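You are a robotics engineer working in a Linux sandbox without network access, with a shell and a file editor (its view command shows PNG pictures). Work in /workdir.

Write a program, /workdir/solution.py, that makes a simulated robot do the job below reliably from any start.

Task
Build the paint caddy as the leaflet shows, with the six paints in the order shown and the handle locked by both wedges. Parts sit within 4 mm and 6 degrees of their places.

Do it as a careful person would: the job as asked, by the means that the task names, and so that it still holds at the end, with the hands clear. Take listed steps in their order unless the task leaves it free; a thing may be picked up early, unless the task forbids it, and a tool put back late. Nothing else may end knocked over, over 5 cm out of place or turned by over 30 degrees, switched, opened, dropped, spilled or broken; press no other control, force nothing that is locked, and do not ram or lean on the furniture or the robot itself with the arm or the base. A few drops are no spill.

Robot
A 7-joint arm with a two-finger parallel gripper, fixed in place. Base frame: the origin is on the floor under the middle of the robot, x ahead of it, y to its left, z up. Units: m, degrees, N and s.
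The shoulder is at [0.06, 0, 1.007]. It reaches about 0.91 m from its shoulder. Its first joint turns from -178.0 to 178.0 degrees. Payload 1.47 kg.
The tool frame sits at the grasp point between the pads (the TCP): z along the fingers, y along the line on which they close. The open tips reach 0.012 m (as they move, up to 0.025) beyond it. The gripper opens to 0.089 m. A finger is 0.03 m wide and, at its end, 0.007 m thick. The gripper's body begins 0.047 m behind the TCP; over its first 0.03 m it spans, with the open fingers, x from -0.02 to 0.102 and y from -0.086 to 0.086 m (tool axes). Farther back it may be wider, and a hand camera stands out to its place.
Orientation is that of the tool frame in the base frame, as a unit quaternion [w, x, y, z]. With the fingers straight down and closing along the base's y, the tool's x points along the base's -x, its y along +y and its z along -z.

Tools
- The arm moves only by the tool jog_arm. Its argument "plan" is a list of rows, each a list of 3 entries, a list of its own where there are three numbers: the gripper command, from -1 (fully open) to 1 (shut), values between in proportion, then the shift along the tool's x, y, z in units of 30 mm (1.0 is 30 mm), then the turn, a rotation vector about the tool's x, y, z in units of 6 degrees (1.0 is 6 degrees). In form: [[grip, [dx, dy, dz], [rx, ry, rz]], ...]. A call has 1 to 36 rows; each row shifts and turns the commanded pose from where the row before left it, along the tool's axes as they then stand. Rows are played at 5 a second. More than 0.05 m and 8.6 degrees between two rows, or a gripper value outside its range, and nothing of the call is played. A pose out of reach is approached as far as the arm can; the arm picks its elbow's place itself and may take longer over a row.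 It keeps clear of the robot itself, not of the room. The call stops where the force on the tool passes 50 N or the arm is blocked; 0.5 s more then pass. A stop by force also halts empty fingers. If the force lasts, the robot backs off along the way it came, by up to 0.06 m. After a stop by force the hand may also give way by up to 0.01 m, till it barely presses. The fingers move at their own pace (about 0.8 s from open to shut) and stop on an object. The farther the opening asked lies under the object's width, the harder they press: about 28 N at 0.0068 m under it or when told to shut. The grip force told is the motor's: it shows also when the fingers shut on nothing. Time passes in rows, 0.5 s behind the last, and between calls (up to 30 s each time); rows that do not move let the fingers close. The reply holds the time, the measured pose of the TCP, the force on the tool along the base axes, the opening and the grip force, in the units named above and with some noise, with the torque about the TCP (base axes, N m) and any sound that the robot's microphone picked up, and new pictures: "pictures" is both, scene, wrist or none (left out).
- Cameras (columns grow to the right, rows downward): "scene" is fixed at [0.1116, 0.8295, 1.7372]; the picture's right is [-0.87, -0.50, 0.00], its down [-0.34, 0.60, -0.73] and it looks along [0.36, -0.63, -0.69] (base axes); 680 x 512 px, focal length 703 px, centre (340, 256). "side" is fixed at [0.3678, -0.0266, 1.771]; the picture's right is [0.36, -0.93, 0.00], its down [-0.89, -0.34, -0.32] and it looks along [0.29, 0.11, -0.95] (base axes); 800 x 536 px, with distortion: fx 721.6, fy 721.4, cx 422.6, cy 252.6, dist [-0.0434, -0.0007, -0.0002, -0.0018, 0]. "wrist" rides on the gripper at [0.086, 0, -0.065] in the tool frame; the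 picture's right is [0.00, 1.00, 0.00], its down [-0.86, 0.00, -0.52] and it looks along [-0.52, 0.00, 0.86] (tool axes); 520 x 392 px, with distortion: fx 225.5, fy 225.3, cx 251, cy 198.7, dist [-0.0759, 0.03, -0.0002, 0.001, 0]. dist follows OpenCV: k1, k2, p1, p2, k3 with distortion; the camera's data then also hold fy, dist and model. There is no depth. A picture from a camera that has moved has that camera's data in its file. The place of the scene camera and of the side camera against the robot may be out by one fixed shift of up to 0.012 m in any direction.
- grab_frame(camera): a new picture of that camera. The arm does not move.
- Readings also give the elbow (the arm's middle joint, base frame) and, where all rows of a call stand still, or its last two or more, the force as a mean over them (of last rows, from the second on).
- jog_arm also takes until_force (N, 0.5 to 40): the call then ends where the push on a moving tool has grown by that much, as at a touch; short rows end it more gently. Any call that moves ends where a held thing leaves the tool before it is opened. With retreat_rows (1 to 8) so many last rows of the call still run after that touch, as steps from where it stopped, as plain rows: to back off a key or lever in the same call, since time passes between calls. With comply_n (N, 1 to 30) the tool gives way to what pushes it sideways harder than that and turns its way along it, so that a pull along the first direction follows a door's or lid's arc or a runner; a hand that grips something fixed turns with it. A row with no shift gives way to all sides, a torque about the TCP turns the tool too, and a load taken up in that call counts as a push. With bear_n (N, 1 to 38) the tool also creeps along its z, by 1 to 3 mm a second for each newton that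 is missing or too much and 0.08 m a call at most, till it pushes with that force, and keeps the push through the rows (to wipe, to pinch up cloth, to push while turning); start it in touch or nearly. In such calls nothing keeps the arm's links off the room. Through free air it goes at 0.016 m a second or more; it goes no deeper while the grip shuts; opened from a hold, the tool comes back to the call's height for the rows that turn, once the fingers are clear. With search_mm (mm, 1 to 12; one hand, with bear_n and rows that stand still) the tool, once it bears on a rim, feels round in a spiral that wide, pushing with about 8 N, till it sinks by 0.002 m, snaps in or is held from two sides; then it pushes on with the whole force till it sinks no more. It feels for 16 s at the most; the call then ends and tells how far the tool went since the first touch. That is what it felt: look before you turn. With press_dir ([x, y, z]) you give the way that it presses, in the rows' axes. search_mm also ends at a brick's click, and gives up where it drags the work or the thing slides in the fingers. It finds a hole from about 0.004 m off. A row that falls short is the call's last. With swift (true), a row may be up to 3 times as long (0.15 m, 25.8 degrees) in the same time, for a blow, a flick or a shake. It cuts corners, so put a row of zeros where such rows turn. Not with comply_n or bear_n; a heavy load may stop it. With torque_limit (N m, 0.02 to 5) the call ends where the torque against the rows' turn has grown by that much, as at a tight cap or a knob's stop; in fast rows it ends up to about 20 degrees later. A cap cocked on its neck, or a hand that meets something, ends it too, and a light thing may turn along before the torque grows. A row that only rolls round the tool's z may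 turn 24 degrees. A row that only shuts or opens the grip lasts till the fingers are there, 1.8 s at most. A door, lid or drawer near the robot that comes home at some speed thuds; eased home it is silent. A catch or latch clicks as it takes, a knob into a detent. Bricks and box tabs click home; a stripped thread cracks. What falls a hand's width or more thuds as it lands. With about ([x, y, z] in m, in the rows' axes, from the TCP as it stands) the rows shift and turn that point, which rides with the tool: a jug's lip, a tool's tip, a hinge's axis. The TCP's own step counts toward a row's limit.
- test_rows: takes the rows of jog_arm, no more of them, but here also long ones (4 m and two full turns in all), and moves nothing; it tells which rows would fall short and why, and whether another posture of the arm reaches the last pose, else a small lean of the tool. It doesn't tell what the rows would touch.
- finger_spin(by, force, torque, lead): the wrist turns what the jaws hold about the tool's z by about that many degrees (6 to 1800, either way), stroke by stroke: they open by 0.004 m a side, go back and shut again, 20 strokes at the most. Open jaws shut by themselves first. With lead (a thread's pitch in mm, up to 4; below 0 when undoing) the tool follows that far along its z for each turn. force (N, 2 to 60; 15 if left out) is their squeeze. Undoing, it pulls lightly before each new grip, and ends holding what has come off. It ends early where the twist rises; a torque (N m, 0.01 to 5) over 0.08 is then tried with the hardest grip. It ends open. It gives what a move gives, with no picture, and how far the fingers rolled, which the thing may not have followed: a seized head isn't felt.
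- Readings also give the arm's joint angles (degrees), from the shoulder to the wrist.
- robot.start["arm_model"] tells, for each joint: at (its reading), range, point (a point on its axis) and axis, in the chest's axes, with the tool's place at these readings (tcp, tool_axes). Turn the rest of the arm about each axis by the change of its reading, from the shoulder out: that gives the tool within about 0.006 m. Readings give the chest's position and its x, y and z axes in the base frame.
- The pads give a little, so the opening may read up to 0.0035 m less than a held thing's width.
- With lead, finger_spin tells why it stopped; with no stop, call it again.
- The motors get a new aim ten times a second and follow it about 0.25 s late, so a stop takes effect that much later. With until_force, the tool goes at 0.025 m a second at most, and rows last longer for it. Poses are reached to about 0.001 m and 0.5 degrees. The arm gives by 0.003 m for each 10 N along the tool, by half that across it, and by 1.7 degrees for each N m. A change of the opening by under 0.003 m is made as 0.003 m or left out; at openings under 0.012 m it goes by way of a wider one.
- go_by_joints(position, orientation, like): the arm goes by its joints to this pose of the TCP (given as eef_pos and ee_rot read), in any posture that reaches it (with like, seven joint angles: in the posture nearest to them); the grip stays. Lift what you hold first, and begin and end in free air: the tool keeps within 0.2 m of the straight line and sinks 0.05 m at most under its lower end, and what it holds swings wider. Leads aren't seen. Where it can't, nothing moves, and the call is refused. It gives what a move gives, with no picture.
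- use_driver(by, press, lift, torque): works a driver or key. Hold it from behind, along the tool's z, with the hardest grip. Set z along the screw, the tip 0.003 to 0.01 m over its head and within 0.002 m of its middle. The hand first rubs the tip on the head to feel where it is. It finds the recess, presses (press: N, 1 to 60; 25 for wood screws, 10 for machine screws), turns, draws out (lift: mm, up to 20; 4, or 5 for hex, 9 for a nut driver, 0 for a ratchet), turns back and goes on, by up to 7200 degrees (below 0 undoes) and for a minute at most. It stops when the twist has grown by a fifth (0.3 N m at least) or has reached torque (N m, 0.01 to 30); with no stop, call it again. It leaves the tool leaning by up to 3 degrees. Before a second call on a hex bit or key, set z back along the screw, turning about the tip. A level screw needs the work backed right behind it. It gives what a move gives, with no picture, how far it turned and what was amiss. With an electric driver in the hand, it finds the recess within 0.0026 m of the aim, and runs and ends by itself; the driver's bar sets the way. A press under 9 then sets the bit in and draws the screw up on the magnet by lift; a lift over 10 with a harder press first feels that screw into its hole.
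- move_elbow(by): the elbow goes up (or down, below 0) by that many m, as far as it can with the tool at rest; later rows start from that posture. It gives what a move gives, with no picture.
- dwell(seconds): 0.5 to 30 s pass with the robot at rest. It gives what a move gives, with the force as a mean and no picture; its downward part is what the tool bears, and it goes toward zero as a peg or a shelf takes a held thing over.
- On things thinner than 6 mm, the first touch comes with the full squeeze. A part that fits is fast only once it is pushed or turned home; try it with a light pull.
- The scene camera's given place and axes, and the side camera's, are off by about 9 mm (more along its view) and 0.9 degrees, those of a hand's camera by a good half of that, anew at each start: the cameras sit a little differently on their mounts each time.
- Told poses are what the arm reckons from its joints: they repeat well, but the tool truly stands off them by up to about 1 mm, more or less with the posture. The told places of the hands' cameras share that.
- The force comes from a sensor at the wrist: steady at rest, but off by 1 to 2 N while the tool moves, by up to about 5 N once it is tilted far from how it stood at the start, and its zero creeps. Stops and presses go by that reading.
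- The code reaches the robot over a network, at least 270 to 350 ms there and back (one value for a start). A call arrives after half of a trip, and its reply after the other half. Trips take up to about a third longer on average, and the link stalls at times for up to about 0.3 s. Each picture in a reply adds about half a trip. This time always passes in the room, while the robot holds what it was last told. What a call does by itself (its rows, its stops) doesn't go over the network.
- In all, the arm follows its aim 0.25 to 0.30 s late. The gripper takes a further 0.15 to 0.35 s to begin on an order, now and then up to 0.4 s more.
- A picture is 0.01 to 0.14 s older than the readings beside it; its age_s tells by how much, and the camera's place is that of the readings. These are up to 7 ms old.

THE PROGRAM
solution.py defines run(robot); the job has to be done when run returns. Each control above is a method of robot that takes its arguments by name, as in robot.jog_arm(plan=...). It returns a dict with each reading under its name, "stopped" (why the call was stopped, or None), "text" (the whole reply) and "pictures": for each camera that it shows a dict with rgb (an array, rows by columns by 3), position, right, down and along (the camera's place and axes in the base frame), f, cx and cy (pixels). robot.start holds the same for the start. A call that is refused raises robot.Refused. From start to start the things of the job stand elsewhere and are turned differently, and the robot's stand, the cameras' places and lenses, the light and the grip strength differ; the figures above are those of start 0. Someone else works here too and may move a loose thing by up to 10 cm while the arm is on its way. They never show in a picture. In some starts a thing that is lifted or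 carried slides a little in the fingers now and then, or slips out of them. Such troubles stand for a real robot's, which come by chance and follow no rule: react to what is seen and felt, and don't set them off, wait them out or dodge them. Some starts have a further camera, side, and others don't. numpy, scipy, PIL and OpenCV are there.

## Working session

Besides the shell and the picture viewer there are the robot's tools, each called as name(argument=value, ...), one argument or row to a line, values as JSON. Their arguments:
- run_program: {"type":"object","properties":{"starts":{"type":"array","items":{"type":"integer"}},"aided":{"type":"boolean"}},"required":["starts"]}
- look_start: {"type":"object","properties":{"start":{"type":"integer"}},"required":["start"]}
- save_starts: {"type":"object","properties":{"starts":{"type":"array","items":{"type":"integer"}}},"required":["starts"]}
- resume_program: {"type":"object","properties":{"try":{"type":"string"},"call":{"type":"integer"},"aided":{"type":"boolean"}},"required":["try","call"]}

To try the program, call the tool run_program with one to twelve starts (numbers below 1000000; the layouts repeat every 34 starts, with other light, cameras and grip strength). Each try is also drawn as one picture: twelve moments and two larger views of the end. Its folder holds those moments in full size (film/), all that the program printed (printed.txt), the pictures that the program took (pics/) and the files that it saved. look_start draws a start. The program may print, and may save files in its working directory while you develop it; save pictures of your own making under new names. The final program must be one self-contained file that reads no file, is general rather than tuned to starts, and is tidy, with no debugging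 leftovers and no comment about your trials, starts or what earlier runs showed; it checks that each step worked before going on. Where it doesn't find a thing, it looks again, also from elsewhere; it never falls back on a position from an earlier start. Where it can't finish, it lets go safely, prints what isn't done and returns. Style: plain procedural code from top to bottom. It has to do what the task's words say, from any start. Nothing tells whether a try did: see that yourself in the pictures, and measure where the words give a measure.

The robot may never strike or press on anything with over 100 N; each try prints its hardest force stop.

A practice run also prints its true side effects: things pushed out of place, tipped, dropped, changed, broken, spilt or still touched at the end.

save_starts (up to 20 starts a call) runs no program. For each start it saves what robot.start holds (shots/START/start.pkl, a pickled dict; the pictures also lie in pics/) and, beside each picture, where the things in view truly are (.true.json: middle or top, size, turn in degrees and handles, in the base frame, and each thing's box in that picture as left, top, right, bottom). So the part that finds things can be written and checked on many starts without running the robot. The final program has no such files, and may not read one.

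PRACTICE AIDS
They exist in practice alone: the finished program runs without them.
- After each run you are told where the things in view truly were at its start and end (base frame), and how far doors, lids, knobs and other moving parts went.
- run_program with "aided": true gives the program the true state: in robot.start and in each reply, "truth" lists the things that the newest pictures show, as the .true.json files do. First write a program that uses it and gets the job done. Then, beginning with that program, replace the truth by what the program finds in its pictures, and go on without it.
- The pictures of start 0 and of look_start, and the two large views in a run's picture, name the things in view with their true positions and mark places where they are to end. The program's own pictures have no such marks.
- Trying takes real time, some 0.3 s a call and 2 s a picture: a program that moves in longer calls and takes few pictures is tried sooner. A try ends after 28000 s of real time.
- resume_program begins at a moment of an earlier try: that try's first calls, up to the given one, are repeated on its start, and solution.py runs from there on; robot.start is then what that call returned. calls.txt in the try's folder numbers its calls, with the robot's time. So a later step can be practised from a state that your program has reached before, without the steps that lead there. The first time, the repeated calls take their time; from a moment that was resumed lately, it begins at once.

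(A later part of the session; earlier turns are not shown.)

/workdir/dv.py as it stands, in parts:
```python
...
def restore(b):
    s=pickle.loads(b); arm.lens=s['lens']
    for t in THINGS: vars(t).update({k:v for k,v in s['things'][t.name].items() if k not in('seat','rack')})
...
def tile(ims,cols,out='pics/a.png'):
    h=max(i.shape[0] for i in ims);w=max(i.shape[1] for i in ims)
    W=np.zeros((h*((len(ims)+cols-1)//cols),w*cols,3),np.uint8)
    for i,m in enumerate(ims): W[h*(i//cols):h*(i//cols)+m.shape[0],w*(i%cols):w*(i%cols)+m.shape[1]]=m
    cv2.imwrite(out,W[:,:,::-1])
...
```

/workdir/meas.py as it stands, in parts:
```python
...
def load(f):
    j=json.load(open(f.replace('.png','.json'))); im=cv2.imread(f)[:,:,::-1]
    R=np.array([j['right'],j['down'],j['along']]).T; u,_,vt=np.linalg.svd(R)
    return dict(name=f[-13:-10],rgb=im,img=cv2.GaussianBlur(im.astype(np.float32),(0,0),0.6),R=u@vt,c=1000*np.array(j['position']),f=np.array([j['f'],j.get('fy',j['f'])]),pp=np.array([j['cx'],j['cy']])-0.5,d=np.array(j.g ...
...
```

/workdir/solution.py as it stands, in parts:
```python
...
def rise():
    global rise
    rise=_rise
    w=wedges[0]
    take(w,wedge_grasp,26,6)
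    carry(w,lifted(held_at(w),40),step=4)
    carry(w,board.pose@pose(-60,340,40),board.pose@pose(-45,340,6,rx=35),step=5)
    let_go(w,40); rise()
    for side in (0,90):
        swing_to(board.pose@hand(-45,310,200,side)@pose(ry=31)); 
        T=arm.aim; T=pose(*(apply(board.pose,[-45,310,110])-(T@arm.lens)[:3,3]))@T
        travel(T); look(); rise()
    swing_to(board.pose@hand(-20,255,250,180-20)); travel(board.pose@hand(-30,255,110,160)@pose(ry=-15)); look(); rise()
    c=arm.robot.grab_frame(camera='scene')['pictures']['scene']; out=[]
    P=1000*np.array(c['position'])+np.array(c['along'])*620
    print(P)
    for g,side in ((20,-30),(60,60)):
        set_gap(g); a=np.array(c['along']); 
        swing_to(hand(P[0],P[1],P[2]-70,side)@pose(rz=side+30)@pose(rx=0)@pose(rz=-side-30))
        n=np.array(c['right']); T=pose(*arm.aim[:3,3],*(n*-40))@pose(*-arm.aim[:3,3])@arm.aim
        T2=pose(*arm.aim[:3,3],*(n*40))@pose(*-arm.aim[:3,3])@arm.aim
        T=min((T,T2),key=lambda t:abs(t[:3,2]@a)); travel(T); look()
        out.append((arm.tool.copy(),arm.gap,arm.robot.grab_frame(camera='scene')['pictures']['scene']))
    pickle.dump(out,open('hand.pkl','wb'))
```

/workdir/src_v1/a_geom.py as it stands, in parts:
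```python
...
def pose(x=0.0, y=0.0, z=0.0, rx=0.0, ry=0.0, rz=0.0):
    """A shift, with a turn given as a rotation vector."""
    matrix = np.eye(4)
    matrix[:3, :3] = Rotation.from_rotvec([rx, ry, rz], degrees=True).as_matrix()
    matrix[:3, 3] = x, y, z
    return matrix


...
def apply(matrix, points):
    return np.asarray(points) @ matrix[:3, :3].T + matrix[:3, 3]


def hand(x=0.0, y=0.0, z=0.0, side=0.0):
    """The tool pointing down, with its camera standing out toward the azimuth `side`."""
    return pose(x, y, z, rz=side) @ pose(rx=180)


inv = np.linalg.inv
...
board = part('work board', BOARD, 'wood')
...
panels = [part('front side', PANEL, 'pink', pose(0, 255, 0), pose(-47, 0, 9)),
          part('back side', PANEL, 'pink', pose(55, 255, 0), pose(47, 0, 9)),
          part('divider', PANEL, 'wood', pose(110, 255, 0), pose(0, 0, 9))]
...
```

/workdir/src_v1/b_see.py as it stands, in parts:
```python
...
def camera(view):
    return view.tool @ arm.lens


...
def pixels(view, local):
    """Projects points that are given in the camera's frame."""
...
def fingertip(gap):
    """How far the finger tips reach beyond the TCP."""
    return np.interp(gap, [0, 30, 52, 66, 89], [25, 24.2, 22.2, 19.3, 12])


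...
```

resume_program(
  try="016_start1",
  call=21,
)

```text
start 1: the program ran to its end; ended at 87 s after 17 calls; force stops 1, the hardest at 50 N; side effects: caddy board is still touched; picture: runs/017_start1/film.png
truly, at the start (base frame, m): caddy side middle [0.647, 0.315, 0.774], turned -90.0 degrees; caddy side middle [0.702, 0.315, 0.774], turned -90.0 degrees; caddy divider middle [0.757, 0.315, 0.774], turned -90.0 degrees; bottle deck middle [0.725, -0.195, 0.762], turned -90.0 degrees; sealed red paint middle [0.612, -0.265, 0.799], turned -82.0 degrees; sealed orange paint middle [0.542, -0.125, 0.799], turned -104.0 degrees; sealed yellow paint middle [0.612, -0.195, 0.799], turned -70.0 degrees; sealed green paint middle [0.542, -0.265, 0.799], turned -95.0 degrees; sealed blue paint middle [0.612, -0.125, 0.799], turned -78.0 degrees; sealed purple paint middle [0.542, -0.195, 0.799], turned -108.0 degrees; caddy handle middle [0.552, 0.06, 0.765], turned -90.0 degrees; handle wedge middle [0.557, 0.275, 0.778], turned -90.0 degrees; handle wedge middle [0.557, 0.35, 0.778], turned -90.0 degrees
truly, at the end (base frame, m): caddy side middle [0.647, 0.315, 0.774], turned -90.0 degrees; caddy side middle [0.702, 0.315, 0.774], turned -90.0 degrees; caddy divider middle [0.757, 0.315, 0.774], turned -90.0 degrees; bottle deck middle [0.725, -0.195, 0.762], turned -90.0 degrees; sealed red paint middle [0.612, -0.265, 0.799], turned -82.0 degrees; sealed orange paint middle [0.542, -0.125, 0.799], turned -104.0 degrees; sealed yellow paint middle [0.612, -0.195, 0.799], turned -70.0 degrees; sealed green paint middle [0.542, -0.265, 0.799], turned -95.0 degrees; sealed blue paint middle [0.612, -0.125, 0.799], turned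 -78.0 degrees; sealed purple paint middle [0.542, -0.195, 0.799], turned -108.0 degrees; caddy handle middle [0.552, 0.06, 0.765], turned -90.0 degrees; handle wedge middle [0.557, 0.275, 0.778], turned -90.0 degrees; handle wedge middle [0.603, 0.374, 0.752], turned -69.0 degrees; paint caddy work board middle [0.647, 0.06, 0.757], turned -90.0 degrees; caddy base middle [0.692, 0.06, 0.836], turned -90.0 degrees; lanyard peg middle [0.63, 0.777, 0.772], turned -90.0 degrees
#25 t57   fit left wedge  [ 0.62 -0.08  0.01  0.    0.    1.61] sup 0.59 [-134.04  289.41    1.64   -0.      0.01   -0.52]
#27 t62   move ok   [-133.99  289.67   69.19    0.11    0.01   -0.54] err [ 0.04 -0.26 -0.05  0.11 -0.    0.02] F [0.1, -0.5, -0.1] [0.08, 0.02, 0.0]  
#28 t63   fit left wedge  [ 0.02  0.17 -0.04  0.    0.    2.14] sup 0.94 [-134.01  290.28    1.59   -0.      0.01   -0.37]
#30 t66   shut 5.8999999999999995 27.4 [0.0, -0.5, 0.0]
#38 t87   STOPPED stopped in row 6: the force on the tool passed its limit at 50 N (the readings are from after the stop); the commanded pose is now the measured one
#38 t87   move STOP [-118.87  309.85   53.88   -0.15  -30.84   -0.19] err [ 0.  0.  0. -0.  0.  0.] F [-0.2, -2.2, 1.3] [0.29, -0.02, 0.26] stopped in row 6: the force on the tool passed its limit at 50 N (the readings are from after the stop); the commanded pose is now the measured one 
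Traceback (most recent call last):
  File "solution.py", line 1121, in run
    rise()
    ~~~~^^
  File "solution.py", line 1137, in rise
    travel(T); look(); rise()
    ~~~~~~^^^
  File "solution.py", line 488, in travel
    raise Trouble('the arm was stopped on its way')
<run_path>.Trouble: the arm was stopped on its way
#38 t87 end ['front side', 'back side', 'divider', 'deck', 'green paint', 'blue paint', 'purple paint', 'red paint', 'orange paint', 'yellow paint', 'handle', 'left wedge', 'right wedge']
 
 
 
 
 
 
 
 
 
 
 
 
 
 
 
 
 
 
 
 
 
 
 
 
 
 
 
 
 
 

left: ['front side', 'back side', 'divider', 'deck', 'green paint', 'blue paint', 'purple paint', 'red paint', 'orange paint', 'yellow paint', 'handle', 'left wedge', 'right wedge']
```

```bash
cd /workdir && sed -i 's/\[-45,310,110\]/[-45,310,190]/; s/print(. \\n. \* 30); //' solution.py && grep -n "310,190" solution.py
```

```text
1136:        T=arm.aim; T=pose(*(apply(board.pose,[-45,310,190])-(T@arm.lens)[:3,3]))@T
```

resume_program(
  try="016_start1",
  call=21,
)

```text
start 1: the program crashed; ended at 129 s after 41 calls; force stops 0; side effects: none; picture: runs/018_start1/film.png
truly, at the start (base frame, m): caddy side middle [0.647, 0.315, 0.774], turned -90.0 degrees; caddy side middle [0.702, 0.315, 0.774], turned -90.0 degrees; caddy divider middle [0.757, 0.315, 0.774], turned -90.0 degrees; bottle deck middle [0.725, -0.195, 0.762], turned -90.0 degrees; sealed red paint middle [0.612, -0.265, 0.799], turned -82.0 degrees; sealed orange paint middle [0.542, -0.125, 0.799], turned -104.0 degrees; sealed yellow paint middle [0.612, -0.195, 0.799], turned -70.0 degrees; sealed green paint middle [0.542, -0.265, 0.799], turned -95.0 degrees; sealed blue paint middle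 [0.612, -0.125, 0.799], turned -78.0 degrees; sealed purple paint middle [0.542, -0.195, 0.799], turned -108.0 degrees; caddy handle middle [0.552, 0.06, 0.765], turned -90.0 degrees; handle wedge middle [0.557, 0.275, 0.778], turned -90.0 degrees; handle wedge middle [0.557, 0.35, 0.778], turned -90.0 degrees
truly, at the end (base frame, m): caddy side middle [0.647, 0.315, 0.774], turned -90.0 degrees; caddy side middle [0.702, 0.315, 0.774], turned -90.0 degrees; caddy divider middle [0.757, 0.315, 0.774], turned -90.0 degrees; bottle deck middle [0.725, -0.195, 0.762], turned -90.0 degrees; sealed red paint middle [0.612, -0.265, 0.799], turned -82.0 degrees; sealed orange paint middle [0.542, -0.125, 0.799], turned -104.0 degrees; sealed yellow paint middle [0.612, -0.195, 0.799], turned -70.0 degrees; sealed green paint middle [0.542, -0.265, 0.799], turned -95.0 degrees; sealed blue paint middle [0.612, -0.125, 0.799], turned -78.0 degrees; sealed purple paint middle [0.542, -0.195, 0.799], turned -108.0 degrees; caddy handle middle [0.552, 0.06, 0.765], turned -90.0 degrees; handle wedge middle [0.557, 0.275, 0.778], turned -90.0 degrees; handle wedge middle [0.603, 0.376, 0.752], turned 180.0 degrees; paint caddy work board middle [0.647, 0.06, 0.757], turned -90.0 degrees; caddy base middle [0.692, 0.06, 0.836], turned -90.0 degrees
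#25 t57   fit left wedge  [ 0.41 -0.73  0.01  0.    0.    1.51] sup 0.67 [-134.97  289.48    1.64   -0.      0.01   -0.62]
#27 t62   move ok   [-134.49  289.57   68.89    0.11    0.01   -0.54] err [ 0.47 -0.1   0.26  0.11 -0.   -0.08] F [-0.1, -0.4, -0.1] [0.07, -0.01, 0.0]  
#28 t63   fit left wedge  [ 0.06 -0.11 -0.02  0.   -0.    2.17] sup 0.88 [-134.22  290.07    1.62   -0.      0.01   -0.45]
#30 t66   shut 5.8999999999999995 27.4 [-0.1, -0.2, -0.2]
[ 464.76  252.44 1080.36]
Traceback (most recent call last):
  File "solution.py", line 1123, in run
    _say('end', [t.name for t in STEPS if not t.done]); print('left:', [t.name for t in STEPS if not t.done]); pickle.dump([l for l in LOG if 'call' in l], open('log.pkl', 'wb'))
    ~~~~^^^^^^^^^^^^^^^^^^^^^^^^^^^^^^^^^^^^^^^^^^^^^^
  File "solution.py", line 1063, in _say
    print('#%d t%.0f' % (DV['calls'], DV['last']['time'] if DV['last'] else 0), *a)
                                      ~~~~~~~~~~^^^^^^^^
KeyError: 'time'
```

```bash
cd /workdir && ls runs/018_start1 runs/018_start1/pics && python - <<'E'
from dv import *
f=sorted(glob.glob('runs/018_start1/pics/*.png'))
ims=[cv2.imread(g)[:,:,::-1] for g in f]
w=[i for i,g in zip(ims,f) if 'wrist' in g]; s=[i for i,g in zip(ims,f) if 'scene' in g]
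tile([w[-5],w[-4],w[-3],s[-2][:392,80:600],s[-1][:392,80:600]],3)
E
```

```text
runs/018_start1:
calls.txt
film
film.png
hand.pkl
pics
printed.txt
solution.py

runs/018_start1/pics:
029_wrist.json
029_wrist.png
034_wrist.json
034_wrist.png
038_wrist.json
038_wrist.png
052_wrist.json
052_wrist.png
059_wrist.json
059_wrist.png
065_wrist.json
065_wrist.png
069_scene.json
069_scene.png
074_wrist.json
074_wrist.png
075_scene.json
075_scene.png
080_wrist.json
080_wrist.png
081_scene.json
081_scene.png
```

View /workdir/pics/a.png

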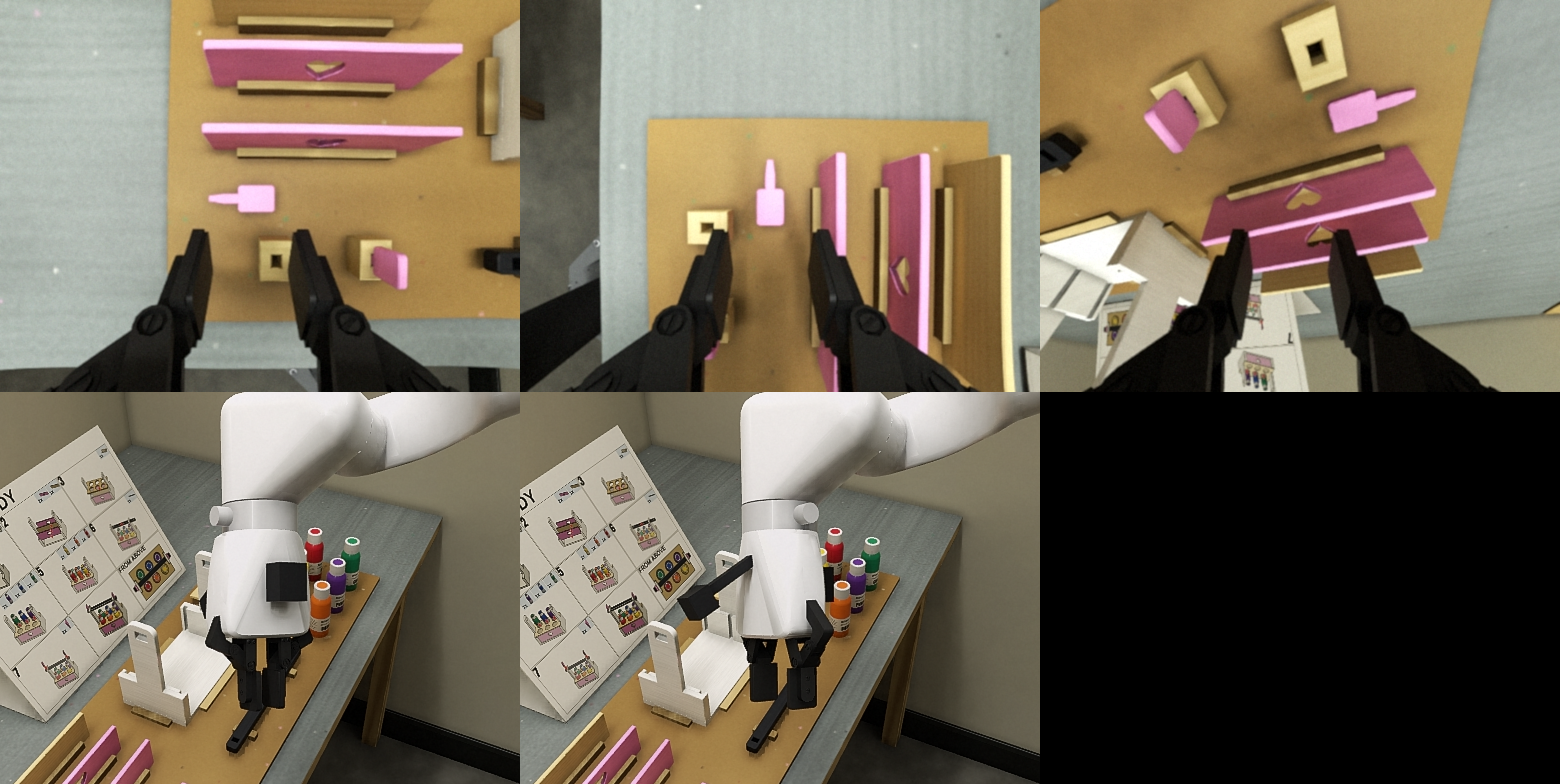

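```bash
cd /workdir && cat > t3.py <<'E'
from dv import *
import json
s=pickle.load(open('runs/016_start1/state_21.pkl','rb')); restore(pickle.dumps(s))
mount=pose(*np.mean(s['mounts'],axis=0))
def jview(f):
    j=json.load(open(f+'.json')); rgb=cv2.imread(f+'.png')[:,:,::-1]
    T=np.eye(4); T[:3,:3]=np.array([j['right'],j['down'],j['along']]).T; T[:3,3]=1000*np.array(j['position'])
    return SimpleNamespace(rgb=rgb,image=rgb.astype(np.float32),tool=T@inv(mount),gap=40,dist=j['dist'],focal=np.array([j['f'],j['fy']]),centre=np.array([j['cx'],j['cy']])-.5,name=f)
def plane(v,F,w,h,s=10):
    xs=np.arange(-w,w,1/s); ys=np.arange(h,-h,-1/s)
    g=np.stack(np.broadcast_arrays(xs[None,:],ys[:,None],0),-1)
    im=np.clip(cv2.remap(v.image,pixels(v,apply(inv(camera(v))@F,g)).astype(np.float32),None,cv2.INTER_CUBIC),0,255).astype(np.uint8).copy()
    for x in range(-w//5*5,w,5):
        for y in range(-h//5*5,h,5):
            cv2.circle(im,(int((x+w)*s),int((h-y)*s)),2 if x==0 or y==0 else 1,(0,0,255),-1)
    return im
if __name__=='__main__':
  a=jview('runs/018_start1/pics/052_wrist'); b=jview('runs/018_start1/pics/059_wrist'); c=jview('runs/018_start1/pics/065_wrist')
  F=board.pose@pose(-44.5,316,6)
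  S=panels[0].pose@pose(-3,0,25)@pose(rz=-90)@pose(rx=90); S2=panels[1].pose@pose(-3,0,25)@pose(rz=-90)@pose(rx=90)
  tile([plane(a,F,20,35),plane(b,F,20,35),plane(c,S,25,30),plane(a,S2,25,30)],4)
E
python t3.py; python - <<'E'
from dv import *
H=pickle.load(open('runs/018_start1/hand.pkl','rb'))
def boxes(gap):
    tip,half=fingertip(gap),gap/2
    b=[[(-16, half, tip - 14), (16, half + 8, tip)],[(-16, half, tip - 50), (16, half + 14, tip - 10)],
       [(-16, half, -60), (16, half + 32, tip - 42)], [(-30, -1, -100), (30, 58, -47)],[(-40, -1, -250), (40, 55, -100)],
       [(-58,-1,-116),(-30,20,-79)],[(70,-1,-92),(104,20,-60)],[(30,-1,-135),(90,8,-85)]]
    return np.array([np.sort(np.array(box) * [1, s, 1], axis=0) for s in (-1, 1) for box in b])
ims=[]
for T,g,c in H:
    R=np.array([c['right'],c['down'],c['along']]).T; P=1000*np.array(c['position'])
    im=cv2.resize(c['rgb'],None,fx=2,fy=2,interpolation=cv2.INTER_CUBIC)
    def px(p):
        l=(apply(T,p)-P)@R; return (l[:,:2]/l[:,2:]*c['f']+[c['cx'],c['cy']])*2
    for b in boxes(g):
        q=np.array([[b[i,0],b[j,1],b[k,2]] for i in(0,1) for j in(0,1) for k in(0,1)])
        cv2.polylines(im,[cv2.convexHull(px(q).astype(np.int32))],True,(255,0,0))
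    ims.append(im[:700,420:900])
tile(ims,2,'pics/b.png')
E
```

```text
(no output)
```

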